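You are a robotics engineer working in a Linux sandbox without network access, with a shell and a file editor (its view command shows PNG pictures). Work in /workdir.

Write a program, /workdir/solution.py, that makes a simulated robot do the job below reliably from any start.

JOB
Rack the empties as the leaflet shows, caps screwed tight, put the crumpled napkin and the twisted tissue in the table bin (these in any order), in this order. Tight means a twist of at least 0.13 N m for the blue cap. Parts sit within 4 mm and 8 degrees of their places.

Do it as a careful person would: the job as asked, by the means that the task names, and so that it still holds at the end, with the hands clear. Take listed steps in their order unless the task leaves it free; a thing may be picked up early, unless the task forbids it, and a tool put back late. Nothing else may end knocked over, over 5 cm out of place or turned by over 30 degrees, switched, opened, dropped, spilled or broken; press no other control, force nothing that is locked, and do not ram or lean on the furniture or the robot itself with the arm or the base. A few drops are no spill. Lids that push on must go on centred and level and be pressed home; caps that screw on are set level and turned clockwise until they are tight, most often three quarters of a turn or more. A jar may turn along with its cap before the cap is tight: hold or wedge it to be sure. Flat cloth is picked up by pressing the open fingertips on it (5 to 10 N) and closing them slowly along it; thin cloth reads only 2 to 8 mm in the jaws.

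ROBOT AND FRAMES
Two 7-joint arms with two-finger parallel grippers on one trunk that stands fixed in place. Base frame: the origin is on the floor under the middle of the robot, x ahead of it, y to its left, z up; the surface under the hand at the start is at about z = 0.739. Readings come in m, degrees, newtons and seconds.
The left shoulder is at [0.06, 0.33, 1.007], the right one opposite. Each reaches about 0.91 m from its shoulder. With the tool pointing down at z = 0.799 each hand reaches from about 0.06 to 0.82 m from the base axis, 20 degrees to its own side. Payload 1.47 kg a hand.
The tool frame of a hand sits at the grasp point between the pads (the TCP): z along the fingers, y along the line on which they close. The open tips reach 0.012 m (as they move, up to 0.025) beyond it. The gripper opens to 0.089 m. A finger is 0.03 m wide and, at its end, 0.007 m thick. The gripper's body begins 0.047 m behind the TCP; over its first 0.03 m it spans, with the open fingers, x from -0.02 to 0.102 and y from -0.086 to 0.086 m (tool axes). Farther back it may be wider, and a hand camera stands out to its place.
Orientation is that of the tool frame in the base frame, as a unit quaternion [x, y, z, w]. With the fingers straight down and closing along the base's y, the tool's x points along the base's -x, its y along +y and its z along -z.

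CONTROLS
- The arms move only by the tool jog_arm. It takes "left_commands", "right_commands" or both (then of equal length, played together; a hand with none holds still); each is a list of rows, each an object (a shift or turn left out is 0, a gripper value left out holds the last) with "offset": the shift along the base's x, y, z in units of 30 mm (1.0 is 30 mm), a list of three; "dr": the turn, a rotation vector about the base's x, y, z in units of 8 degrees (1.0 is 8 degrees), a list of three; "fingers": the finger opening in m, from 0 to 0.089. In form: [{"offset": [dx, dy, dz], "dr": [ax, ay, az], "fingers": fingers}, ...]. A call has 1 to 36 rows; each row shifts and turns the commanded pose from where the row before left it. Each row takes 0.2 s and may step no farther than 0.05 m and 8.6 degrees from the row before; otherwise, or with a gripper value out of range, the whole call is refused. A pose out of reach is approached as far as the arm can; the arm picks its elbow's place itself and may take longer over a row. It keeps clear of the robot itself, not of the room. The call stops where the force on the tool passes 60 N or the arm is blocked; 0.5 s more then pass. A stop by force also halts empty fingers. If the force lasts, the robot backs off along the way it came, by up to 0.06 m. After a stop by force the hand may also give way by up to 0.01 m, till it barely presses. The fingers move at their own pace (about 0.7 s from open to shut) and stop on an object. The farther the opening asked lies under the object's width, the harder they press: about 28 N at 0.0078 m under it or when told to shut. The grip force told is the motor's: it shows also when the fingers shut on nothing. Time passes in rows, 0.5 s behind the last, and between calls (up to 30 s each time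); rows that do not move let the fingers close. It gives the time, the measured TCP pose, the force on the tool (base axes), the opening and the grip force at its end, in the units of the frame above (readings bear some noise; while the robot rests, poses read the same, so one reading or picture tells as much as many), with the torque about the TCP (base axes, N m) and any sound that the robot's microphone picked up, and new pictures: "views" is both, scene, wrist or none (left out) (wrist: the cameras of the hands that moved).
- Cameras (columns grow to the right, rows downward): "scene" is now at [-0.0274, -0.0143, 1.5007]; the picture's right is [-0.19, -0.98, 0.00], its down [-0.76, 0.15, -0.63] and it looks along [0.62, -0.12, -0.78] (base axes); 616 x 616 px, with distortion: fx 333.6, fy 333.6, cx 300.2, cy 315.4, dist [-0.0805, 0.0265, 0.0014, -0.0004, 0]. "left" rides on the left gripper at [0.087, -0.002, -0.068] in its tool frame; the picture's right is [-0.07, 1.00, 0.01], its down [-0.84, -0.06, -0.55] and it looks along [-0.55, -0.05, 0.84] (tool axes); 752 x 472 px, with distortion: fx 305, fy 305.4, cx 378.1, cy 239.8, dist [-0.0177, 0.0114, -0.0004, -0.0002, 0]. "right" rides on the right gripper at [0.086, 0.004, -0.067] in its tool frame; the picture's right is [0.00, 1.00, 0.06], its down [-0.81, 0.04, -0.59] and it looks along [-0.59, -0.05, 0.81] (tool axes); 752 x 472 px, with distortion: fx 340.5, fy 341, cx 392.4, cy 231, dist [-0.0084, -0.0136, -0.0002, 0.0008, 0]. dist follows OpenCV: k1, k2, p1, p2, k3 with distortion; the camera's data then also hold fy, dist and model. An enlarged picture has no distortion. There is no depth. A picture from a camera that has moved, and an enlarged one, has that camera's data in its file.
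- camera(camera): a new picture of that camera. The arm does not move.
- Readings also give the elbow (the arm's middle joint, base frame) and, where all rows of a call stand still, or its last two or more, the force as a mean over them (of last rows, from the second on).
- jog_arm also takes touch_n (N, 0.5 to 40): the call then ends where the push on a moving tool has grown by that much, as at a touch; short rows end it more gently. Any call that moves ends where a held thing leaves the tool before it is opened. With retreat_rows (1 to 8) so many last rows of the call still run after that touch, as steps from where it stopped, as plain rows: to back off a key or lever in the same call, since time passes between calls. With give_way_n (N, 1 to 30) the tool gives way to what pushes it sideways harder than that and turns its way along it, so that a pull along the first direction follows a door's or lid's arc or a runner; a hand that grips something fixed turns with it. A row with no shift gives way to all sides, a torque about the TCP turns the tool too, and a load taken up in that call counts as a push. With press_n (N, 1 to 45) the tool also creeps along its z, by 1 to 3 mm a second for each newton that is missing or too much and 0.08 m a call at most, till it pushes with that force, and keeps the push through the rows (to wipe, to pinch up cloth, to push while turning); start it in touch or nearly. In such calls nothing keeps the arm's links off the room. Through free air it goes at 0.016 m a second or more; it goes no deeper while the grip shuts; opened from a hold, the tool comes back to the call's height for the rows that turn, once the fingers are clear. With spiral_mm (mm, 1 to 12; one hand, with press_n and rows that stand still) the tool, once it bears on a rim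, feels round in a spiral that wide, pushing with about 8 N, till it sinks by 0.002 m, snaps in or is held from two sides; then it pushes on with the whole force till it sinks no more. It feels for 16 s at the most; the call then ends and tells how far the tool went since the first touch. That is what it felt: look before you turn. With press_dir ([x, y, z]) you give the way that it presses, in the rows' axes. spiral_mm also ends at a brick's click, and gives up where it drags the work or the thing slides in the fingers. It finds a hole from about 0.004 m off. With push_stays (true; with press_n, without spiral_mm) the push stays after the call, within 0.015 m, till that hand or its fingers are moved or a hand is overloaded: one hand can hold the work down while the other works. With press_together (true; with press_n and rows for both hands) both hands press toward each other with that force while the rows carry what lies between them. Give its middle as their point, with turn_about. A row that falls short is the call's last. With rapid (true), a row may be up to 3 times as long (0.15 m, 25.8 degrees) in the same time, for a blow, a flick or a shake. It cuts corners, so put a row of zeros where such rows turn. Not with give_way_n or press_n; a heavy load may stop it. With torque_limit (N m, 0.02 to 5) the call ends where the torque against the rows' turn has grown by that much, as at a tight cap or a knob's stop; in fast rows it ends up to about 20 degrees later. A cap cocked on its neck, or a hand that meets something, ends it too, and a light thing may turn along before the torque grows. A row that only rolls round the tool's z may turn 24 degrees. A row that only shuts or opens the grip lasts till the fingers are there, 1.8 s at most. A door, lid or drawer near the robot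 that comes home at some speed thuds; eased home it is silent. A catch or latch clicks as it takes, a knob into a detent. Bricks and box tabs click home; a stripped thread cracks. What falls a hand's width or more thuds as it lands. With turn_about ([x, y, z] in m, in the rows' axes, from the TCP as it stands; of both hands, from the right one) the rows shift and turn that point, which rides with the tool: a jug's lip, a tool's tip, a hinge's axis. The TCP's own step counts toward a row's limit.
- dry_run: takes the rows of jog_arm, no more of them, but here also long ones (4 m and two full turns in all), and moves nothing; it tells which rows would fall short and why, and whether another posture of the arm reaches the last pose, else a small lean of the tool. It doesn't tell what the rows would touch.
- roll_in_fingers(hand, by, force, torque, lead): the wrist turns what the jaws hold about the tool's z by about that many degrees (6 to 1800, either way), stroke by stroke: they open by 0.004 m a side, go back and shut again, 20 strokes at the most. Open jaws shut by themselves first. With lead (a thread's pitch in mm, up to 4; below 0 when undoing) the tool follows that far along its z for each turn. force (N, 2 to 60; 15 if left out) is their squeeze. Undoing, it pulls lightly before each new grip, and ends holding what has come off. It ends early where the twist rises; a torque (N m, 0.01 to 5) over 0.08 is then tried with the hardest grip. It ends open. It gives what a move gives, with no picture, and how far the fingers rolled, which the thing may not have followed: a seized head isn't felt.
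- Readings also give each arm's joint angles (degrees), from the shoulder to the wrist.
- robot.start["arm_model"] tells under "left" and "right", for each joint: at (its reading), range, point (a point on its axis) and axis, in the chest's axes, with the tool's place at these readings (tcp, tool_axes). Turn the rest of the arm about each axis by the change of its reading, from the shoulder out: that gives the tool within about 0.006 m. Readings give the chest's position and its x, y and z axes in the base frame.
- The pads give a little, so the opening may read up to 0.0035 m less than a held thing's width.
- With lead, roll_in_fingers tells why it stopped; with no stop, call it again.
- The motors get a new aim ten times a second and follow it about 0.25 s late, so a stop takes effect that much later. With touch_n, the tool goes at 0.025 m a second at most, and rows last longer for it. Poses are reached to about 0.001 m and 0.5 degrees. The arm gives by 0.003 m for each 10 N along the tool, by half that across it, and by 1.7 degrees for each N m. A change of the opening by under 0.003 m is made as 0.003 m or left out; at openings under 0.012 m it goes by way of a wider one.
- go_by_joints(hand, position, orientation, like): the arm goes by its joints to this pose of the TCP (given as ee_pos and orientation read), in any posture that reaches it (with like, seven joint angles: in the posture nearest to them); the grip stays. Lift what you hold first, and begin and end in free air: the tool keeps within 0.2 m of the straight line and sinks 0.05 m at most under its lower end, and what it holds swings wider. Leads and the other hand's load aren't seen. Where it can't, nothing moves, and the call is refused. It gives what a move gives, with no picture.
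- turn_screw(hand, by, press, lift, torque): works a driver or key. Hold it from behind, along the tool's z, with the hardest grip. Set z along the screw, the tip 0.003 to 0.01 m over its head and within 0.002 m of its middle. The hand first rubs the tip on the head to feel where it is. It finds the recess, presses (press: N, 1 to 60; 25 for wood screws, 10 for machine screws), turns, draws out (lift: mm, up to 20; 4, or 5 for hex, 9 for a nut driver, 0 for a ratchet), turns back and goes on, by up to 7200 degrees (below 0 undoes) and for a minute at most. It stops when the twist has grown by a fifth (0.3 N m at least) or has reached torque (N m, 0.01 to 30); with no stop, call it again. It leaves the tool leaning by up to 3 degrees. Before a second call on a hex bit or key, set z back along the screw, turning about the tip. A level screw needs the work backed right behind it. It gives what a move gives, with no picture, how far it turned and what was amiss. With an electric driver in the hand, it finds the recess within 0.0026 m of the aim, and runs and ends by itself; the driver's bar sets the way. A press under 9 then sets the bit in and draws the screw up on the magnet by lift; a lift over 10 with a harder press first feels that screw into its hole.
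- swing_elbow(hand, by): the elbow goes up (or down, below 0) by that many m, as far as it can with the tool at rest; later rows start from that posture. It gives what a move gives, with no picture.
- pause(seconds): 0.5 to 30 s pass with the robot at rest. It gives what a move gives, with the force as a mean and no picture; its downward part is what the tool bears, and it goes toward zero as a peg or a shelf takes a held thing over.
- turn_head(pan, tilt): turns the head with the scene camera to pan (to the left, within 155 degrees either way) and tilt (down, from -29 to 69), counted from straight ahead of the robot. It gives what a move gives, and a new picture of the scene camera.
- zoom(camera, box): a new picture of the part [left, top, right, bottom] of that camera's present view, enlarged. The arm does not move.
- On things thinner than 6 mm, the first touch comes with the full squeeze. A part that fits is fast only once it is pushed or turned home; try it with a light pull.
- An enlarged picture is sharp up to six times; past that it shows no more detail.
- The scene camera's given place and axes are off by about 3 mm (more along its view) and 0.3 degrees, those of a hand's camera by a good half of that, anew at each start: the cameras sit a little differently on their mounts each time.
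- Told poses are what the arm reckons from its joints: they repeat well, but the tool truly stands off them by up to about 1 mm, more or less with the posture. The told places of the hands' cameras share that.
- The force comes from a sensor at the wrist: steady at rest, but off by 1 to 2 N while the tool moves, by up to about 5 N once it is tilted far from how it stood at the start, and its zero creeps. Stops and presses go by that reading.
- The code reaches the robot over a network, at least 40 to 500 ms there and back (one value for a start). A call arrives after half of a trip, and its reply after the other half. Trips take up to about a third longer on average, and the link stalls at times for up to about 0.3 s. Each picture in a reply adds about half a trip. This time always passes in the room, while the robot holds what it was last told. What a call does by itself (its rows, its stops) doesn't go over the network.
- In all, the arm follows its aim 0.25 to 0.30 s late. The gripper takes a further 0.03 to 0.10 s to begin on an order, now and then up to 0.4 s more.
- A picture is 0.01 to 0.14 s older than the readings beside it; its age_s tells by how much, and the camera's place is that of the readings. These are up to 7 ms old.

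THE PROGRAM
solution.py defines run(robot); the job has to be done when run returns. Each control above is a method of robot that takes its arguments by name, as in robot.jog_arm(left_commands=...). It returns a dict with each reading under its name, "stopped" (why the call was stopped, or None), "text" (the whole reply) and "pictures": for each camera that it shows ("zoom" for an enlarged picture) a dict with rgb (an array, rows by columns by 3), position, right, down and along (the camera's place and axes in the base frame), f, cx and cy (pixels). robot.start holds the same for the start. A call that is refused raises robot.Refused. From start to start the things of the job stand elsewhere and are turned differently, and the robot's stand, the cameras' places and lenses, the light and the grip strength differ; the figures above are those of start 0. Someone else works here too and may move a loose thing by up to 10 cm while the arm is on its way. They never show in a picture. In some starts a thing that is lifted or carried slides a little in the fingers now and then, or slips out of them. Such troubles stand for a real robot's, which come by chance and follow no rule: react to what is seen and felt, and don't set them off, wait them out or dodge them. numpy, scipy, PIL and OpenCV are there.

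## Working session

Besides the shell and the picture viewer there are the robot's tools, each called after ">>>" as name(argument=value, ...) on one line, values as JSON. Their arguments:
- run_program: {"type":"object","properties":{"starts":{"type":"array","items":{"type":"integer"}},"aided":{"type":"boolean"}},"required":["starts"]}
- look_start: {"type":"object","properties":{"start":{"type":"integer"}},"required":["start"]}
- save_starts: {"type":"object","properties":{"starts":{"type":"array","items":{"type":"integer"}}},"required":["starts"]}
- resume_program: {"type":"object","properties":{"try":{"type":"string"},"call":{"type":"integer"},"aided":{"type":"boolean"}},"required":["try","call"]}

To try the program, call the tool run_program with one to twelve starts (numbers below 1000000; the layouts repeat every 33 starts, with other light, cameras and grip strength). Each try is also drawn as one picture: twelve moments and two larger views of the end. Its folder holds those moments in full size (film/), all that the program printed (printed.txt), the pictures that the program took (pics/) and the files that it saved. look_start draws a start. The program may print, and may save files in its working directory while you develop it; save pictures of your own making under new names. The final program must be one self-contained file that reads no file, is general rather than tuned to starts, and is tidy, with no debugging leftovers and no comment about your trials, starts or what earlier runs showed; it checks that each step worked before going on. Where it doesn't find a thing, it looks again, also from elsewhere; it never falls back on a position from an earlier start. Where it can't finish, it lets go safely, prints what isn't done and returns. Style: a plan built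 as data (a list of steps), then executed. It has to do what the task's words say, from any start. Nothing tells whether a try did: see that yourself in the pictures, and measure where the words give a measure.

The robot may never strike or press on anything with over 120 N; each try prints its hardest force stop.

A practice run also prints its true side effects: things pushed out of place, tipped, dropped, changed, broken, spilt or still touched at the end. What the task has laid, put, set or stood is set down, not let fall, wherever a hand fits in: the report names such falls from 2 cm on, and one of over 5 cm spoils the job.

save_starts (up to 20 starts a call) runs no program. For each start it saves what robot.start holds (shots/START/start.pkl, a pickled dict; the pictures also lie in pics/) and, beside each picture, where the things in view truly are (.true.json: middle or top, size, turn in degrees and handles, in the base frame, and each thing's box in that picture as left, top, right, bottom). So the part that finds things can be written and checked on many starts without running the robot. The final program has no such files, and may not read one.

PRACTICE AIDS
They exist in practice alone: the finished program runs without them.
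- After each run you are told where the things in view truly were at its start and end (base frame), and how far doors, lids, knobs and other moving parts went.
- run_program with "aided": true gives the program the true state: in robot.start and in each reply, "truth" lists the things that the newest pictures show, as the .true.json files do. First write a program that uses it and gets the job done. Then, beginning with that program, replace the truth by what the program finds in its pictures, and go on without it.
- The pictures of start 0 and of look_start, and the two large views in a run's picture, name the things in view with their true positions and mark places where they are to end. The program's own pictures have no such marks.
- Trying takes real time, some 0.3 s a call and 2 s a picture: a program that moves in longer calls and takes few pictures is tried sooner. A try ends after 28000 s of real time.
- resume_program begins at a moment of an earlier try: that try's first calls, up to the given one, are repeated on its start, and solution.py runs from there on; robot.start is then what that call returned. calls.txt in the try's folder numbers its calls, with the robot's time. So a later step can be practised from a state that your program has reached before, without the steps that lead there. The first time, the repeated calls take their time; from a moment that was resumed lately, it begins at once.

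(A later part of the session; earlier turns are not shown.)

```bash
cd /workdir; cat src/40_arms.py; sed -n 1,300p src/50_job.py
```

```text
# ---------------------------------------------------------------------------------------------
# The arms
# ---------------------------------------------------------------------------------------------

class Link:
    """The robot and its latest readings."""

    def __init__(self, robot):
        self.robot = robot
        self.readings = dict(robot.start)

    def call(self, control, **arguments):
        try:
            reply = getattr(self.robot, control)(**arguments)
        except self.robot.Refused as refusal:
            raise Setback(f"{control} was refused: {refusal}") from refusal
        self.readings.update(reply)
        return reply


class Arm:
    def __init__(self, link, side):
        self.link = link
        self.side = side
        self.grasp = None       # how it holds what it holds
        self.way_out = None     # while it is down among things: the opening that frees it, and the height to rise to

    def read(self, name):
        return np.array(self.link.readings[f"{self.side}_{name}"])

    @property
    def frame(self):
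        return self.read("ee_pos"), Rotation.from_quat(self.read("orientation")).as_matrix()

    @property
    def opening(self):
        return float(self.read("grip_width"))

    @property
    def load(self):
        return self.grasp and self.grasp.load

    @property
    def held(self):
        """The load as it is placed in the room."""
        return carried(self.load, *self.frame)

    @property
    def pose(self):
        """The measured pose, its yaw counted on from the last joint so that it never wraps."""
        place, axes = self.frame
        roll = self.read("joint angles")[6] * (1 if self.side == "left" else -1)
        guess = angle_of(place - SHOULDER[self.side]) + roll
        yaw = guess + wrap(angle_of(axes[:, 1]) + 90.0 - guess)
        return np.array([*place, yaw, np.degrees(np.arctan2(axes[2, 0], axes[:, 0] @ bearing(yaw)))])

    def parts(self, camera):
        """Points that outline each part of the arm that this camera may have in view."""
        place, axes = self.frame
        hand = [place + corners_of(part) @ axes.T for part in hand_parts(self.opening)]
        if camera == self.side:
            return hand[:4]
        shoulder = SHOULDER[self.side]
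        joints = [shoulder - 0.27 * UP, shoulder, self.read("elbow"), place - 0.27 * axes[:, 2]]
        return hand + [Limb(a, b, 0.085).skin() for a, b in zip(joints, joints[1:])]

    def jog(self, rows, **options):
        """Play rows; returns why they were stopped, if they were."""
        for first in range(0, len(rows), 36):
            reply = self.link.call("jog_arm", **{f"{self.side}_commands": rows[first:first + 36]}, **options)
            if reply["stopped"]:
                return reply["stopped"]
        return None

    def move(self, goal, step=0.03, **options):
        """Go straight to a pose."""
        here, axes, rows = self.pose, self.frame[1], []
        for pose in between(here, goal, step, 7.0):
            following = tool_axes(*pose[3:])
            spin = Rotation.from_matrix(following @ axes.T).as_rotvec(degrees=True)
            spin /= max(np.linalg.norm(spin) / 8.4, 1.0)
            rows.append({"offset": ((pose[:3] - here[:3]) / 0.03).tolist(), "dr": (spin / 8.0).tolist()})
            here, axes = pose, following
        return self.jog(rows, **options)

    def is_at(self, pose, within):
        """Whether it is within this distance of a pose; a degree counts as two millimetres."""
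        return np.linalg.norm((self.pose - pose) * [1, 1, 1, 0.001, 0.002]) < within

    def reach(self, pose, within=0.0008):
        """Go straight to a pose through free air, and make sure of being there."""
        for _ in range(3):
            if self.is_at(pose, within):
                return
            stopped = self.move(pose)
            if stopped and not ("left the tool" in stopped and self.holds()):
                raise Setback(stopped)
        if not self.is_at(pose, within + 0.002):
            raise Setback(f"the {self.side} arm fell short of its aim")

    def travel(self, corners):
        """Follow a route, keeping the elbow up as the route has it."""
        for corner in corners:
            for pose in between(self.pose, corner, 0.18, 70.0):
                self.reach(pose, 0.008)
                if np.linalg.norm(self.read("elbow") - posture(self.side, self.pose)[2]) > 0.05:
                    self.link.call("swing_elbow", hand=self.side, by=0.2)

    def feel_down(self, pose, force, step):
        """Go down to a pose till the tool touches; returns how far above the pose it stopped."""
        self.move(pose, step, touch_n=force)
        return self.pose[2] - pose[2]

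    def twist(self, centre, angle, press, torque):
        """Turn clockwise round an upright axis while pressing down; returns how far, and whether it met the torque."""
        before, count = self.pose, int(np.ceil(angle / 5.0))
        stopped = self.jog([{"dr": [0.0, 0.0, -float(angle) / count / 8.0]}] * count, torque_limit=torque,
                           turn_about=((centre - before[:3]) * [1, 1, 0]).tolist(), press_n=press, press_dir=[0, 0, -1])
        if stopped and "torque" not in stopped:
            raise Setback(stopped)
        return before[3] - self.pose[3], bool(stopped)

    def grip(self, opening):
        if abs(opening - self.opening) > 0.001:
            self.jog([{"fingers": float(opening)}] * 3)

    def holds(self, force=0.4):
        """Whether the fingers press on something with this force. A weak reading is taken again."""
        for _ in range(2):
            if self.read("finger_force") <= force:
                self.link.call("pause", seconds=0.5)
        return self.read("finger_force") > force

    def pinch(self, grasp):
        """Take hold of a thing just firmly enough, since thin walls keep a dent from more."""
        start, squeeze = self.pose, grasp.squeeze
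        for _ in range(3):
            self.grip(grasp.width - squeeze)
            jammed = grasp.wedge and self.feel_down(raised(start, -grasp.wedge), 12.0, 0.003) > 0.008
            if not jammed and self.holds(1.1):
                return
            squeeze += -0.001 if jammed else 0.001
            self.grip(self.opening + 0.005)
            self.reach(start, 0.002)
        raise Setback(f"the fingers missed the {grasp.load.kind.name}")

    def let_go(self):
        self.grip(self.grasp.release)
        self.grasp = None

    def back_out(self):
        """Rise straight up from among the things."""
        if self.way_out:
            opening, height = self.way_out
            if not self.grasp:
                self.grip(max(opening, self.opening))
            self.reach(raised(self.pose, max(height - self.pose[2], 0)), 0.004)
            self.way_out = None


# ---------------------------------------------------------------------------------------------
# Looking and getting about
# ---------------------------------------------------------------------------------------------

class Surveyor:
    """The robot as it looks over the table and moves its arms above it."""
    STRIPS = {"scene": ((-1, -0.3), (-0.35, 0.35), (0.3, 1)), "left": ((-0.25, 0.9),), "right": ((-0.9, 0.25),)}

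    def __init__(self, robot):
        self.link = Link(robot)
        self.arms = {side: Arm(self.link, side) for side in SIDES}
        self.cameras = {name: Camera(np.array([3, 3, 5, 5, 5, 5]) * (0.001 if name == "scene" else 0.0006))
                        for name in self.STRIPS}
        self.world = World(None)

    def look(self, camera, box=None):
        if box:
            picture = self.link.call("zoom", camera=camera, box=box)["pictures"]["zoom"]
        else:
            picture = self.link.call("camera", camera=camera)["pictures"][camera]
        return View(self.cameras[camera], picture, [part for arm in self.arms.values() for part in arm.parts(camera)])

    def steer(self, arm, pose):
        """Take an arm to a pose by a clear route."""
        if not arm.is_at(pose, 0.008):
            corners = Space(self.world, arm.side).route(arm.pose, pose, arm.opening, arm.load)
            if corners is None:
                raise Setback(f"there is no clear way for the {arm.side} arm")
            arm.travel(corners)

    def park(self, but=None):
        """Take the arms to their lookouts, the lower one first."""
        for arm in sorted(self.arms.values(), key=lambda arm: arm.pose[2]):
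            if arm is not but:
                self.steer(arm, lookout(self.world.table, arm.side))

    def go(self, arm, pose, opening=None):
        """Take an arm to a pose with the other one out of the way; an empty hand arrives with this opening."""
        self.park(but=arm)
        if opening:
            arm.grip(min(opening, arm.opening))
        self.steer(arm, pose)
        if opening:
            arm.grip(opening)

    def raise_hands(self):
        """Lift both hands out of the head's view, well above anything that may stand on a table."""
        for side, arm in self.arms.items():
            y = 0.3 if side == "left" else -0.3
            for pose in (raised(arm.pose, max(1.14 - arm.pose[2], 0)), [0.4, y, 1.18, 0, 0], [0.4, y, 1.3, 0, 45]):
                arm.move(np.array(pose, float))

    def look_from(self, side, pose):
        """A picture by a hand's camera from a pose, or from as near to it as the arm gets."""
        with suppress(Setback):
            self.go(self.arms[side], pose, WIDE_OPEN)
        return self.look(side)

    def look_round(self):
        """Pictures of the table from above, part by part."""
        views, table = [], self.world.table
        for side, wides in (("left", (0.65, 0.2)), ("right", (-0.6, -0.2))):
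            for wide, deep in product(wides, (-0.6, 0.0)):
                poses = Space(self.world, side).viewpoints(table.point(deep, wide), 0.47)
                poses = poses[(poses[:, 2] > table.centre[2] + 0.31) & (np.abs(posture(side, poses)[1]) < 15)]
                if len(poses):
                    views.append(self.look_from(side, poses[np.argmin(np.abs(poses[:, 4] - 30))]))
        return views

    def survey(self, thorough=False):
        """Look over the table and bring what is known of it up to date; returns the pictures."""
        wholes, views, table = [], self.look_round() if thorough else [], self.world.table
        self.park()
        for arm in self.arms.values():
            arm.grip(WIDE_OPEN)
        for camera, strips in self.STRIPS.items():
            wholes.append(self.look(camera))
            for strip in strips:
                corners = table.point([-1, -1, 0.6, 0.6], strip * 2)
                views.append(self.look(camera, wholes[-1].box_round(np.vstack([corners, corners[2:] + 0.12 * UP]))))
        locate_fixtures(self.world, wholes, views + wholes[1:])
        take_stock(self.world, views + wholes[1:])
        return views + wholes[1:]

    def touch_table(self):
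        """Find the table's level by a light touch on a free spot."""
        for spot, arm in product(free_spots(self.world, self.world.caddy.place, self.world.caddy.place),
                                 self.arms.values()):
            poses = np.array([[*(spot + fingertip(0.02) * UP), yaw, 0] for yaw in ALL_ROUND])
            pose, _ = Space(self.world, arm.side).best_pose(poses, 0.02, 0.10, least=0.012)
            if pose is not None:
                self.go(arm, raised(pose, 0.10), 0.02)
                arm.way_out = 0.02, arm.pose[2]
                arm.feel_down(raised(pose, 0.012), 4.0, 0.005)
                above = arm.feel_down(raised(pose, -0.012), 3.0, 0.001) - 0.012
                arm.back_out()
                if abs(above) < 0.010:
                    self.world.table.centre[2] = self.world.caddy.place[2] = spot[2] + above
                    return
        raise Setback("the table was not felt where it is seen")

    def true_up_cameras(self):
        """Learn how the cameras sit on their mounts, from the caddy as seen from several sides."""
        caddy, views = self.world.caddy, []
        for side in SIDES:
            poses = Space(self.world, side).viewpoints(caddy.point([0, 0, Caddy.TOP]), 0.28)
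            for roll in (-90, 0, 90) if len(poses) else ():
                pose = poses[np.argmin(np.abs(posture(side, poses)[1] - roll) + np.abs(poses[:, 4] - 30 * (roll == 0)))]
                views.append(self.look_from(side, pose))
        self.park()
        views.append(self.look("scene", self.look("scene").box_round(caddy.point(caddy.face(0.03)))))
        for view in views:
            view.cover([body for body in self.world.bodies() if isinstance(body, Thing)])
        self.world.caddy = align_cameras(views, caddy, [0.01, 0.01, 0.0003, 3, 0.03], (0.008, *FINE, 0.001))


# ---------------------------------------------------------------------------------------------
# Doing the job
# ---------------------------------------------------------------------------------------------

ATTEMPTS = 7
CAP_TORQUE = 0.22       # N m, well over the twist that counts as tight
HOME = 0.008            # a load that stops higher than this above its landing has met a rim
# Where to try next then, in millimetres toward the camera's side and across.
NUDGES = ((0, 0), (-2, 0), (2, 0), (-1, 1.7), (-1, -1.7), (1, 1.7), (1, -1.7), (-4, 0), (4, 0),
          (-3, 1.7), (-3, -1.7), (3, 1.7), (3, -1.7), (0, 3.5), (0, -3.5))


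class Job(Surveyor):
    brought = None      # the last step whose thing has been brought to its place

    def carry_out(self, step):
        """Do a step, taking stock anew after each setback; returns whether it is done."""
        for attempt in range(ATTEMPTS):
            self.world.setbacks = attempt
            try:
                if attempt:
                    self.free_hands()
                    self.look_again(attempt)
                getattr(self, step.action)(step)
            except Setback as setback:
                print(f"{step}: {setback}")
            else:
                self.world.done.append(step)
                return True
        return False

    def look_again(self, attempt):
        """Take stock anew, every other time from elsewhere."""
        if self.world.caddy:
            self.survey(thorough=attempt % 2 == 0)
        else:
            self.link.call("turn_head", pan=8.0 * (attempt - 1) * (-1) ** attempt, tilt=50.0)

    def free_hands(self):
        """Back out from among the things, and set down what a hand still holds."""
        for arm in self.arms.values():
            arm.grasp = arm.grasp if arm.holds() else None
            arm.back_out()
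            if arm.grasp:
                self.check_load(arm)
                here, space = arm.held.foot, Space(self.world, arm.side)
                landings = [landing for landing in map(Stand, free_spots(self.world, here, here))
                            if landing.pose(space, arm.grasp)[0] is not None]
                if not landings:
                    raise Setback("there is no free spot to set the load down on")
                self.set_aside(arm, landings[0])

    def put_down_here(self):
        """Lower what a hand still holds till it touches, and let go."""
        for arm in self.arms.values():
            if arm.grasp:
                arm.way_out = arm.grasp.release, arm.pose[2]
                lowest = arm.held.skin()[:, 2].min()
                arm.feel_down(raised(arm.pose, self.world.level - lowest), 3.0, 0.003)
                arm.let_go()
                arm.back_out()

    def wind_up(self):
        """If the job is not finished, let go safely and tell what is left."""
        if left := [step for step in PLAN if step not in self.world.done]:
            for tidy_up in (self.free_hands, self.put_down_here, self.park) if self.world.caddy else ():
                try:
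                    tidy_up()
                except Setback as setback:
                    print(setback)
            print("Not done:", "; ".join(map(str, left)))

    # The steps of the plan

    def get_bearings(self, _):
        """Find the table and all that is on it, its exact level, and how the cameras sit."""
        if not self.world.caddy:
            self.raise_hands()
            self.world.table = find_table(self.look("scene"), ROUGH_LEVEL)
            self.survey()
        if self.world.missing() or not self.world.bin:
            raise Setback("not all things are to be seen")
        self.touch_table()
        self.true_up_cameras()
        self.survey()

    def free_the_hemmed_in(self, _):
        """Set aside what the hands could no longer get at once the caddy has filled."""
        for index, step in enumerate(PLAN):
            later = replace(self.world, loose=[], done=PLAN[:index])
            for thing in list(self.world.loose):
                if thing.kind.name == step.thing and not any(picks(later, thing)):
                    if transfer := relay(self.world, thing):
                        self.set_aside(self.take(transfer), transfer.landing)

    def rack(self, step):
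        """Stand a thing in its hole."""
        if self.is_there(step):
            return
        arm = self.fetch(step)
        self.bring_home(arm, landing_of(self.world, step), partial(self.find_hole, step))
        arm.let_go()
        arm.back_out()
        if not self.sits(step, self.look(arm.side)):
            raise Setback("it does not sit in its hole")

    def screw_on(self, step):
        """Set a cap level on its bottle and turn it tight."""
        if self.is_there(step):
            arm = self.regrip_cap(step)
            self.tighten(arm)
        else:
            arm = self.fetch(step)
            if is_mouth_up(self.check_load(arm), arm.held):
                self.turn_over(arm)
                raise Setback("the cap lay mouth up")
            self.bring_home(arm, landing_of(self.world, step), partial(self.find_neck, step))
            turned = self.tighten(arm)
            if turned < 150:
                arm.move(pose_with(arm.load, arm.held.foot, arm.pose[3] + min(turned, 40))[0])
                raise Setback("the cap jammed before it had run down its thread")
        arm.let_go()
        arm.back_out()
        if not self.sits(step, self.look(arm.side)):
            raise Setback("the cap is not on its bottle")

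    def throw_away(self, step):
        """Lower a paper into the bin and let it go there."""
        if self.world.missing()["paper"] and self.world.setbacks > 1 and self.brought is step:
            print("The paper has left the hand, and is no longer on the table")
            return
        arm, world, self.brought = self.fetch(step), self.world, step
        for _ in range(2):
            landing = landing_of(world, step)
            pose = self.hover(arm, landing)
            self.spot(arm, world.bin, 0.012)
            if gap(world.bin.foot, landing.foot) < 0.002:
                break
        arm.way_out = arm.grasp.release, arm.pose[2]
        if arm.feel_down(pose, 4.0, 0.005) > 0.02:
            raise Setback("the hand met something above the bin")
        grasp = arm.grasp
        arm.let_go()
        arm.grip(PAPER_PINCH)
        if arm.holds():
            arm.grasp = grasp
            raise Setback("the paper clings to the fingers")
        arm.way_out = PAPER_PINCH, arm.way_out[1]
        arm.back_out()
        self.spot(arm, world.bin, 0.012)

    def look_it_over(self, _):
        """With the hands clear, see that all is in the caddy and that no paper has missed the bin."""
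        views, world = self.survey(), self.world
        for thing in world.in_caddy():
            for view in views:
                view.cover_before(thing, [body for body in (world.bin, *world.in_caddy()) if gap(body.foot, thing.foot) > 0.02])
            share, seen = edge_share(views, thing, 0.002)
            if seen > 0.7 and share < 0.4:
                raise Setback(f"a {thing.kind.name} is not in its place")
        if stray := search(views, world, "paper"):
            world.loose.append(stray)
        if any(thing.kind.name == "paper" for thing in world.loose):
            self.throw_away(Step("throw_away", "paper"))
            raise Setback("a paper was still on the table")

    # Taking things

    def fetch(self, step):
        """Get a step's thing into a hand that can bring it to its landing, by way of the table if need be."""
        for _ in range(5):
            if not self.world.bin or all(thing.kind.name != step.thing for thing in self.world.loose):
                raise Setback("not all things are to be seen")
            landing = landing_of(self.world, step)
            transfer = next_transfer(self.world, step.thing, landing)
            if transfer is None:
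                break
            arm = self.take(transfer)
            if transfer.landing is landing:
                return arm
            self.set_aside(arm, transfer.landing)
        raise Setback("no hand can bring it to its place")

    def spot(self, arm, thing, spread):
```

```bash
cd /workdir; sed -n 300,560p src/50_job.py
```

```text
    def spot(self, arm, thing, spread):
        """Bring a thing's place up to date from a hand's camera."""
        view = self.look(arm.side)
        view.cover_before(thing, self.world.bodies())
        found = find_close(view, thing, spread, 0.04 * min(self.world.setbacks, 3))
        if found is None:
            self.world.loose = [other for other in self.world.loose if other is not thing]
            raise Setback(f"the {thing.kind.name} is not where it was")
        thing.foot, thing.axis = found.foot, found.axis

    def take(self, transfer):
        """Come down on a thing as it is seen from just above, grip it and lift it; returns the arm."""
        arm, thing, grasp, pick = self.arms[transfer.side], transfer.thing, transfer.grasp, transfer.pick
        space, paper = Space(self.world, arm.side, thing), thing.kind.name == "paper"
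        for _ in range(3):
            self.go(arm, raised(pick, grasp.rise), grasp.opening)
            self.spot(arm, thing, 0.024)
            if paper:
                break
            grasp = grasp_of(thing, grasp.tilt)
            poses = space.windings(grasp.poses)
            pick = poses[np.argmin(np.abs(poses[:, 3] - pick[3]))]
            if space.column_clearance(pick[None], grasp.opening, grasp.rise, thing)[0] < TIGHT:
                raise Setback(f"there is no room for the hand at the {thing.kind.name}")
            if arm.is_at(raised(pick, grasp.rise), 0.012):
                break
        arm.reach(raised(pick, grasp.rise), 0.0012)
        arm.way_out = grasp.opening, arm.pose[2]
        if arm.feel_down(raised(pick, grasp.wedge), 4.0, 0.005) > 0.004:
            raise Setback(f"the hand met something above the {thing.kind.name}")
        if paper:
            arm.grip(PAPER_PINCH)
        else:
            self.close_on(arm, thing, grasp)
        if not arm.holds():
            raise Setback(f"the fingers missed the {thing.kind.name}")
        arm.grasp = grasp
        self.world.loose.remove(thing)
        arm.back_out()
        self.check_load(arm)
        return arm

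    def close_on(self, arm, thing, grasp):
        """Take hold of a round thing after a last look at it, and note where it then is between the pads."""
        before = thing.middle
        self.spot(arm, thing, 0.008)
        if gap(before, thing.middle) > 0.006:
            raise Setback(f"the {thing.kind.name} has moved")
        if grasp.wedge:
            across = as_load(thing, *arm.frame).middle[1] * arm.frame[1][:, 1]
            arm.reach(arm.pose + [*across, 0, 0])
        arm.pinch(grasp)
        grasp.load.foot += (as_load(thing, *arm.frame).middle - grasp.load.middle) * [1, 0, 1]

    def check_load(self, arm):
        """Make sure that a hand still holds its load, and see how it sits there; returns the picture."""
        if not arm.holds():
            raise Setback(f"the {arm.load.kind.name} has slipped out of the hand")
        if arm.load.kind.name == "paper":
            return None
        view = self.look(arm.side)
        load = find_load(view, arm.load, *arm.frame)
        arm.grasp = replace(arm.grasp, load=load, slid=arm.grasp.slid + load.middle - arm.load.middle)
        return view

    # Setting things down

    def hover(self, arm, landing):
        """Bring a load above its landing; returns the pose to let go in."""
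        pose, _ = landing.pose(Space(self.world, arm.side), arm.grasp)
        if pose is None:
            raise Setback("as it sits in the hand, it can't be brought to its place")
        self.go(arm, raised(pose, landing.rise))
        return pose

    def line_up(self, arm, landing, locate):
        """Hold a load upright over its landing as both are seen from there; returns the pose to go down to."""
        for _ in range(4):
            view = self.check_load(arm)
            if locate:
                if np.linalg.norm(arm.grasp.slid) > 0.016:
                    raise Setback("it has slid too far in the fingers")
                landing = locate(arm, view)
            aim = landing.aim(arm)
            if arm.is_at(raised(aim, landing.rise), 0.012):
                return aim
            self.hover(arm, landing)
        raise Setback("it can't be lined up with its place")

    def bring_home(self, arm, landing, locate=None):
        """Lower a load till it rests on its landing, which locate finds anew in each picture."""
        self.hover(arm, landing)
        for nudges in (NUDGES[:1], NUDGES[:7], NUDGES):
            aim = self.line_up(arm, landing, locate)
            arm.reach(raised(aim, landing.rise))
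            arm.way_out = arm.grasp.release, aim[2] + max(landing.rise, arm.grasp.rise - 0.015)
            if self.feel_home(arm, aim, landing, nudges):
                return
            self.check_load(arm)
            if arm.held.foot[2] < landing.foot[2] + 0.7 * HOME:
                return
            arm.reach(raised(aim, landing.rise), 0.004)
            arm.way_out = None
        raise Setback("it does not go all the way down")

    def feel_home(self, arm, aim, landing, nudges):
        """Go down at each of these nudges from an aim in turn; returns whether the load went home at one."""
        for index, (toward, across) in enumerate(nudges):
            pose = aim + [*(toward * bearing(aim[3]) + across * bearing(aim[3] + 90)) / 1000, 0, 0]
            if index:
                arm.move(raised(arm.pose, 0.005))
                arm.move(raised(pose, arm.pose[2] - pose[2]))
            if arm.feel_down(raised(pose, landing.gently), 3.0, 0.003) < 0.002:
                if arm.feel_down(raised(pose, -0.010), 2.5, 0.001) < 0.010 + HOME:
                    return True
        return False

    def set_aside(self, arm, landing):
        """Set a load down on a free spot of the table."""
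        load = arm.load
        self.bring_home(arm, landing)
        arm.let_go()
        arm.back_out()
        if load.kind.name == "paper":
            load = replace(load, scale=np.array([2 * load.scale[1], 0.02]))
        self.world.loose.append(landing.lying if isinstance(landing, Lay) else load.set_down(landing.foot, arm.pose[3]))

    def find_hole(self, step, arm, view):
        """The landing in a hole of the caddy, as a picture shows it."""
        self.brought = step
        view.cover([arm.held, *(body for body in self.world.bodies() if isinstance(body, Thing))])
        caddy, share = follow_caddy([view], self.world.caddy, FINE)
        if share < 0.4:
            raise Setback("the caddy is not where it was")
        self.world.caddy = caddy
        return landing_of(self.world, step)

    def inspect(self, step):
        """A close picture of a step's place."""
        thing = self.world.racked(step)
        top = thing.at(thing.height)
        side = min(SIDES, key=lambda side: gap(SHOULDER[side], top))
        space = Space(self.world, side)
        poses = space.viewpoints(top, 0.24)
        if not len(poses):
            raise Setback("there is no room to look at its place")
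        strain = np.abs(posture(side, poses)[1]) + np.abs(poses[:, 4] - 60)
        return self.look_from(side, poses[np.argmax(space.novelty(poses) - strain / 100)])

    def sits(self, step, view):
        """A step's thing, if a picture shows it in its place."""
        thing = self.world.racked(step)
        view.cover_before(thing, [other for other in self.world.in_caddy() if gap(other.foot, thing.foot) > 0.02])
        found, share = find_near([view], thing, 0.004)
        return found if share > thing.kind.distinct - 0.02 * self.world.setbacks else None

    def is_there(self, step):
        """Whether a step's thing, brought to its place and not seen on the table since, has stayed there."""
        return self.brought is step and self.world.missing()[step.thing] and self.sits(step, self.inspect(step))

    # Caps

    def turn_over(self, arm):
        """Set down a cap that is held mouth up; tip it onto its edge, and on onto its mouth."""
        grasp, (high, low) = arm.grasp, TIPPING
        spot, side, yaw = room_to_tip(self.world, arm.side, grasp, arm.held.foot)
        self.set_aside(arm, Stand(spot))
        arm, cap = self.arms[side], self.world.loose[-1]
        pose = partial(tipping_pose, cap, yaw)
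        self.go(arm, pose(high, 0, 0.055), grasp.opening)
        self.spot(arm, cap, 0.016)
        flat, on_edge = cap.height / 2, cap.radius(0)
        for offset, before, after in ((-0.010, flat, on_edge), (0.0, on_edge, flat + 0.003)):
            arm.way_out = grasp.opening, self.world.level + 0.08
            arm.reach(pose(high, offset, 0.03))
            arm.feel_down(pose(high, offset, before), 3.0, 0.003)
            arm.pinch(grasp)
            for tilt in TIPPING:
                arm.reach(pose(tilt, offset, 0.03))
            arm.feel_down(pose(low, offset, after), 3.0, 0.002)
            arm.grip(grasp.opening)
            arm.reach(pose(low, offset, 0.03), 0.002)
        arm.back_out()

    def find_neck(self, step, arm, view):
        """The landing on a bottle's neck, as a picture shows it. A tilted hand draws back to see past its cap."""
        self.brought = step
        bottle, above = replace(self.world.racked(replace(step, thing="bottle")), kind=NECK), arm.pose
        if above[4] > 12:
            arm.move(above - [*bearing(above[3]) * above[4] / 1000, 0, 0])
            view = self.look(arm.side)
        view.cover([arm.held])
        arm.reach(above, 0.002)
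        found = find_close(view, bottle, 0.006, 0.15)
        if found is None:
            raise Setback("the bottle is not where it was")
        landing = landing_of(self.world, step)
        return replace(landing, foot=landing.foot + found.foot - bottle.foot)

    def regrip_cap(self, step):
        """Take hold of a cap that is on its bottle already; returns the arm."""
        cap, landing = self.world.racked(step), landing_of(self.world, step)
        ways = [(side, grasp_of(cap, tilt)) for side in SIDES for tilt in (0.0, 12.0, 24.0, 36.0)]
        side, grasp = max(ways, key=lambda way: landing.pose(Space(self.world, way[0]), way[1])[1] + way[1].merit)
        arm, (pose, _) = self.arms[side], landing.pose(Space(self.world, side), grasp)
        if pose is None:
            raise Setback("no hand can turn the cap")
        self.go(arm, raised(pose, landing.rise), grasp.opening)
        pose = pose_with(grasp.load, (self.sits(step, self.look(side)) or cap).foot, pose[3])[0]
        arm.reach(raised(pose, landing.rise))
        arm.way_out = grasp.opening, arm.pose[2]
        if arm.feel_down(pose, 4.0, 0.005) > 0.004:
            raise Setback("the hand met something above the cap")
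        arm.pinch(grasp)
        arm.grasp = grasp
        return arm

    def tighten(self, arm):
        """Turn the held cap, stroke by stroke, till it twice resists with the full torque; returns how far it went.

        The press holds the bottle against the caddy's floor; it grows where the bottle turns along.
        """
        grasp, turned, stops = arm.grasp, 0.0, 0
        centre = arm.held.foot
        stroke = Neck(centre, 0.0).stroke(Space(self.world, arm.side), grasp)[:, 3]
        first, last = arm.pose[3], stroke.min(initial=arm.pose[3] - 40)
        while stops < 2:
            if turned > 1400:
                raise Setback("the cap does not come tight")
            if arm.pose[3] - last < 20:
                centre[2] = arm.held.foot[2]
                arm.let_go()
                for pose in pose_with(grasp.load, centre, np.linspace(arm.pose[3], first, int((first - last) / 45) + 2)[1:]):
                    arm.reach(pose, 0.003)
                arm.reach(pose)
                arm.pinch(grasp)
                arm.grasp = grasp
            press = float(np.interp(turned, [150, 250, 650, 1000], [6, 20, 20, 38]))
            angle, resisted = arm.twist(centre, min(arm.pose[3] - last, 140), press, CAP_TORQUE)
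            turned, stops = turned + angle, (stops * (angle < 30) + 1) * resisted
        return turned


def run(robot):
    job = Job(robot)
    try:
        for step in PLAN:
            if not job.carry_out(step):
                break
            print("Done:", step)
    finally:
        job.wind_up()
```

```bash
cd /workdir; for s in 34 52 68; do echo == $s; n=$(grep -n -i "crack" runs/063_start$s/moves.txt | head -1 | cut -d: -f1); sed -n "$((n-10)),$((n+14))p" runs/063_start$s/moves.txt | cut -c1-260; done
```

```text
== 34
[265] 478.2 l 6r  (0.673 0.211 1.087 -12 38) F [0.1, 1.3, -0.6] T [-0.18, -0.03, -0.1] w 0.0684 0.0 q [29, 3, -18, 110, 4, 30, -4]  
[266] 480.2 l 6r  (0.813 0.202 0.980 -10 32) F [0.0, 0.9, -0.9] T [-0.13, -0.06, -0.06] w 0.0688 0.0 q [21, 39, -17, 74, 17, 37, -10]  
[267] 481.6 l 3r  (0.812 0.202 0.917 -10 32) F [0.1, 1.2, -0.6] T [-0.16, -0.03, -0.07] w 0.0688 0.0 q [21, 42, -15, 78, 18, 29, -11]  
[268] camera {'camera': 'left'}
[268]   near can q=0.68 err[0.2 -0.1 0.1] tilt 0/0.0 moved [0.2 0.1]
[269] 483.8 l 6r {'touch_n': 4.0} (0.812 0.202 0.890 -10 32) F [0.3, 1.2, -0.5] T [-0.17, -0.02, -0.08] w 0.0688 0.0 q [20, 44, -14, 80, 19, 26, -12]  
[270] camera {'camera': 'left'}
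[270]   near can q=0.76 err[0.1 -0.5 0.1] tilt 0/0.0 moved [-0.1 -0.4]
[271] 485.6 l 3r  (0.813 0.201 0.890 -10 32) F [0.2, 1.2, -0.7] T [-0.18, -0.04, -0.09] w 0.0497 0.0 q [20, 45, -14, 79, 19, 26, -12]  
[271]   grip 49.3 -> 49.7 0.0N
[272] 489.4 l 12r {'touch_n': 12.0} (0.811 0.202 0.853 -10 32) F [0.3, 0.8, -1.2] T [-0.13, -0.04, -0.07] w 0.0497 0.0 q [20, 47, -12, 81, 19, 21, -12]  heard: crack
[272]   down short -2.9
[273] 490.5 l pause  (0.811 0.202 0.855 -10 32) F [0.4, 1.1, -0.6] T [-0.16, 0.0, -0.08] w 0.0497 0.2 q [20, 47, -12, 81, 19, 21, -12]  
[274] 491.7 l pause  (0.811 0.202 0.855 -10 32) F [0.4, 1.0, -0.6] T [-0.15, 0.0, -0.07] w 0.0497 0.1 q [20, 47, -12, 81, 19, 21, -12]  
[275] 493.1 l 3r  (0.811 0.202 0.855 -10 32) F [0.3, 1.1, -0.7] T [-0.16, -0.02, -0.07] w 0.0547 0.0 q [20, 47, -12, 81, 19, 21, -12]  
[275]   grip 54.7 -> 54.7 0.0N
[276] 494.1 l 2r  (0.812 0.201 0.890 -10 32) F [0.3, 1.1, -0.7] T [-0.15, 0.0, -0.07] w 0.0547 0.1 q [20, 44, -13, 79, 18, 26, -11]  
[277] 495.6 l 3r  (0.812 0.201 0.890 -10 32) F [0.3, 1.1, -0.8] T [-0.15, -0.02, -0.07] w 0.049 0.1 q [20, 44, -13, 79, 18, 26, -11]  
[277]   grip 48.3 -> 49.0 0.1N
[278] 498.6 l 12r {'touch_n': 12.0} (0.812 0.201 0.857 -10 32) F [0.3, 1.3, -0.6] T [-0.19, 0.0, -0.09] w 0.049 0.1 q [19, 47, -12, 80, 19, 22, -12]  
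[279] 499.7 l pause  (0.812 0.202 0.856 -10 32) F [0.4, 1.2, -0.6] T [-0.18, 0.01, -0.09] w 0.049 0.0 q [19, 47, -12, 80, 19, 22, -12]  
[280] 500.9 l pause  (0.812 0.202 0.856 -10 32) F [0.3, 1.3, -0.6] T [-0.19, 0.0, -0.09] w 0.049 0.1 q [19, 47, -12, 80, 19, 22, -12]  
[281] 502.3 l 3r  (0.812 0.201 0.856 -10 32) F [0.6, 1.3, -0.6] T [-0.19, 0.04, -0.11] w 0.0536 0.1 q [19, 47, -12, 80, 19, 22, -12]  
[281]   grip 54.0 -> 53.6 0.1N
[282] 503.4 l 2r  (0.812 0.202 0.890 -10 32) F [0.6, 1.2, -0.6] T [-0.19, 0.03, -0.1] w 0.0536 0.0 q [19, 44, -13, 80, 18, 26, -12]  
== 52
[71] 162.2 l 3r  (0.410 0.322 1.300 -1 46) F [0.4, -0.2, 0.1] T [0.02, 0.06, 0.02] w 0.0449 0.1 q [12, -49, -5, 121, -8, 62, 7]  
[72] 164.3 l 5r  (0.503 0.252 1.215 -6 41) F [0.0, 0.1, -0.1] T [-0.02, 0.03, 0.0] w 0.0449 0.1 q [14, -32, -2, 123, -7, 49, 9]  
[73] 166.3 l 5r  (0.597 0.183 1.132 -11 35) F [0.2, -0.4, 0.1] T [0.05, 0.02, 0.03] w 0.0449 0.1 q [16, -10, 0, 115, -5, 40, 8]  
[74] 169.1 l 5r  (0.691 0.113 1.046 -15 29) F [0.6, 0.1, 0.2] T [0.0, 0.11, -0.01] w 0.0449 0.1 q [18, 16, 2, 95, -4, 40, 6]  
[75] 171.8 l 5r  (0.784 0.044 0.961 -20 24) F [-0.1, -0.1, 0.2] T [0.03, 0.02, 0.01] w 0.0449 0.0 q [20, 50, 3, 53, -4, 53, 4]  
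[76] camera {'camera': 'left'}
[76]   near bottle q=0.68 err[-0.2 -0.1 -0.9] tilt 0/0.0 moved [-0.3 0.7]
[77] 175.7 l 10r {'touch_n': 4.0} (0.785 0.044 0.912 -20 24) F [0.4, -0.1, 0.3] T [0.04, 0.09, 0.01] w 0.0449 0.1 q [20, 51, 3, 59, -4, 46, 3]  
[78] camera {'camera': 'left'}
[78]   near bottle q=0.67 err[-0.2 -0.1 -0.9] tilt 0/0.0 moved [-0.0 -0.1]
[79] 178.8 l 3r  (0.785 0.044 0.912 -20 24) F [0.5, -0.3, 0.2] T [0.06, 0.1, 0.01] w 0.0226 0.6 q [20, 51, 3, 59, -4, 46, 4] stopped in row 3 (left hand): the held thing left the tool; the commanded pose is now the  heard: crack
[79]   grip 22.7 -> 22.6 0.6N
[80] 180.2 l pause  (0.785 0.044 0.912 -20 24) F [0.5, -0.1, 0.4] T [0.03, 0.11, 0.0] w 0.0226 0.4 q [20, 51, 3, 59, -4, 46, 4]  
[81] 181.7 l pause  (0.785 0.044 0.912 -20 24) F [0.7, -0.2, 0.2] T [0.04, 0.12, 0.0] w 0.0226 1.1 q [20, 51, 3, 59, -4, 46, 4]  
[82] 184.3 l 3r  (0.785 0.043 0.911 -20 24) F [0.1, 0.0, 0.0] T [0.0, 0.03, 0.01] w 0.0281 0.1 q [20, 51, 3, 59, -4, 46, 4]  
[82]   grip 27.6 -> 28.1 0.1N
[83] 186.6 l 3r  (0.785 0.043 0.911 -20 24) F [0.2, 0.0, -0.1] T [0.0, 0.03, 0.01] w 0.0215 0.1 q [20, 51, 3, 59, -4, 46, 4] stopped in row 3 (left hand): the held thing left the tool; the commanded pose is now the  
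[83]   grip 21.7 -> 21.5 0.1N
[84] 188.1 l pause  (0.785 0.043 0.911 -20 24) F [0.4, -0.2, -0.1] T [0.04, 0.06, 0.01] w 0.0215 0.1 q [20, 51, 3, 59, -4, 46, 4]  
[85] 189.5 l pause  (0.785 0.043 0.911 -20 24) F [0.3, 0.0, 0.1] T [0.0, 0.06, 0.0] w 0.0215 0.0 q [20, 51, 3, 59, -4, 46, 4]  
[86] 191.0 l 3r  (0.785 0.043 0.911 -20 24) F [0.3, -0.1, 0.0] T [0.03, 0.05, 0.01] w 0.0269 0.0 q [20, 51, 3, 59, -4, 46, 4]  
[86]   grip 26.5 -> 26.9 0.0N
[87] 192.8 l 3r  (0.785 0.043 0.911 -20 24) F [0.3, -0.2, 0.0] T [0.03, 0.06, 0.02] w 0.0211 1.2 q [20, 51, 3, 59, -4, 46, 4]  
[87]   grip 20.7 -> 21.1 1.2N
[88] 194.2 l 2r  (0.784 0.043 0.960 -20 24) F [0.6, -0.1, -0.2] T [0.02, 0.1, 0.0] w 0.0211 0.8 q [20, 50, 4, 53, -4, 53, 3]  
== 68
[95] 173.2 r 5r  (0.484 -0.439 0.858 -119 35) F [-0.4, 0.8, 1.9] T [0.02, -0.11, 0.07] w 0.0376 0.1 q [-5, 15, 6, 119, -34, 69, 139]  
[96] 174.8 r 3r  (0.483 -0.439 0.859 -119 35) F [-0.6, 0.4, 2.0] T [0.06, -0.13, 0.06] w 0.0736 0.0 q [-5, 15, 6, 120, -34, 69, 139]  
[97] camera {'camera': 'right'}
[97]   near bottle q=0.55 err[-0.7 -1.0 -1.2] tilt 92/92.0 moved [-2.5 -0.7]
[98] 176.3 r 1r  (0.481 -0.440 0.857 -119 35) F [-0.6, 0.4, 2.1] T [0.09, -0.13, 0.04] w 0.0736 0.0 q [-5, 14, 6, 120, -34, 68, 138]  
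[99] 178.9 r 10r {'touch_n': 4.0} (0.482 -0.440 0.812 -118 35) F [-0.6, 0.5, 2.1] T [0.07, -0.14, 0.06] w 0.0736 0.0 q [-8, 20, 8, 121, -37, 64, 142]  
[100] camera {'camera': 'right'}
[100]   near bottle q=0.42 err[-0.4 -1.2 -1.2] tilt 92/92.0 moved [0.3 -0.2]
[101] 180.6 r 3r  (0.481 -0.440 0.812 -118 35) F [-0.7, 0.6, 1.9] T [0.04, -0.14, 0.06] w 0.0516 0.0 q [-8, 20, 8, 121, -37, 64, 142]  
[101]   grip 51.4 -> 51.6 0.0N
[102] 183.1 r 12r {'touch_n': 12.0} (0.482 -0.439 0.793 -119 35) F [-0.5, 0.6, 2.0] T [0.04, -0.12, 0.06] w 0.0496 0.1 q [-7, 22, 7, 121, -38, 62, 144] stopped in row 9 (right hand): the force on the tool changed by as much as was asked; the  heard: crack
[102]   down short 15.6
[103] 184.4 r 3r  (0.482 -0.439 0.793 -119 35) F [-0.4, 0.7, 2.0] T [0.05, -0.1, 0.06] w 0.0548 0.1 q [-7, 22, 7, 121, -38, 62, 144]  
[103]   grip 54.6 -> 54.8 0.1N
[104] 185.2 r 1r  (0.480 -0.440 0.812 -118 35) F [-0.7, 0.6, 2.0] T [0.05, -0.13, 0.06] w 0.0548 0.1 q [-7, 20, 7, 121, -38, 63, 142]  
[105] 186.5 r 3r  (0.481 -0.440 0.812 -118 35) F [-0.5, 0.7, 1.9] T [0.05, -0.11, 0.05] w 0.0516 0.1 q [-7, 20, 7, 121, -38, 63, 142]  
[105]   grip 52.4 -> 51.6 0.1N
[106] 189.5 r 12r {'touch_n': 12.0} (0.482 -0.441 0.777 -118 35) F [-0.4, 0.4, 2.1] T [0.09, -0.12, 0.05] w 0.0516 0.1 q [-7, 24, 6, 121, -40, 60, 145]  
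[107] 190.6 r pause  (0.482 -0.441 0.777 -118 35) F [-0.5, 0.5, 2.0] T [0.06, -0.12, 0.05] w 0.0516 0.0 q [-7, 24, 6, 121, -40, 60, 145]  
[108] 191.7 r pause  (0.482 -0.441 0.777 -118 35) F [-0.5, 0.5, 1.9] T [0.07, -0.12, 0.05] w 0.0516 0.1 q [-7, 24, 6, 121, -40, 60, 145]  
[109] 193.5 r 3r  (0.482 -0.441 0.777 -119 35) F [-0.5, 0.6, 1.9] T [0.05, -0.13, 0.05] w 0.0569 0.1 q [-7, 24, 6, 121, -39, 60, 146]  
[109]   grip 56.6 -> 56.9 0.1N
[110] 194.6 r 2r  (0.481 -0.440 0.811 -118 35) F [-0.6, 0.6, 1.7] T [0.03, -0.12, 0.06] w 0.0569 0.1 q [-7, 20, 6, 121, -37, 64, 142]  
[111] 196.0 r 3r  (0.481 -0.440 0.812 -118 35) F [-0.6, 0.5, 1.8] T [0.05, -0.13, 0.06] w 0.0516 0.1 q [-7, 20, 6, 121, -37, 64, 142]  
[111]   grip 51.4 -> 51.6 0.1N
```

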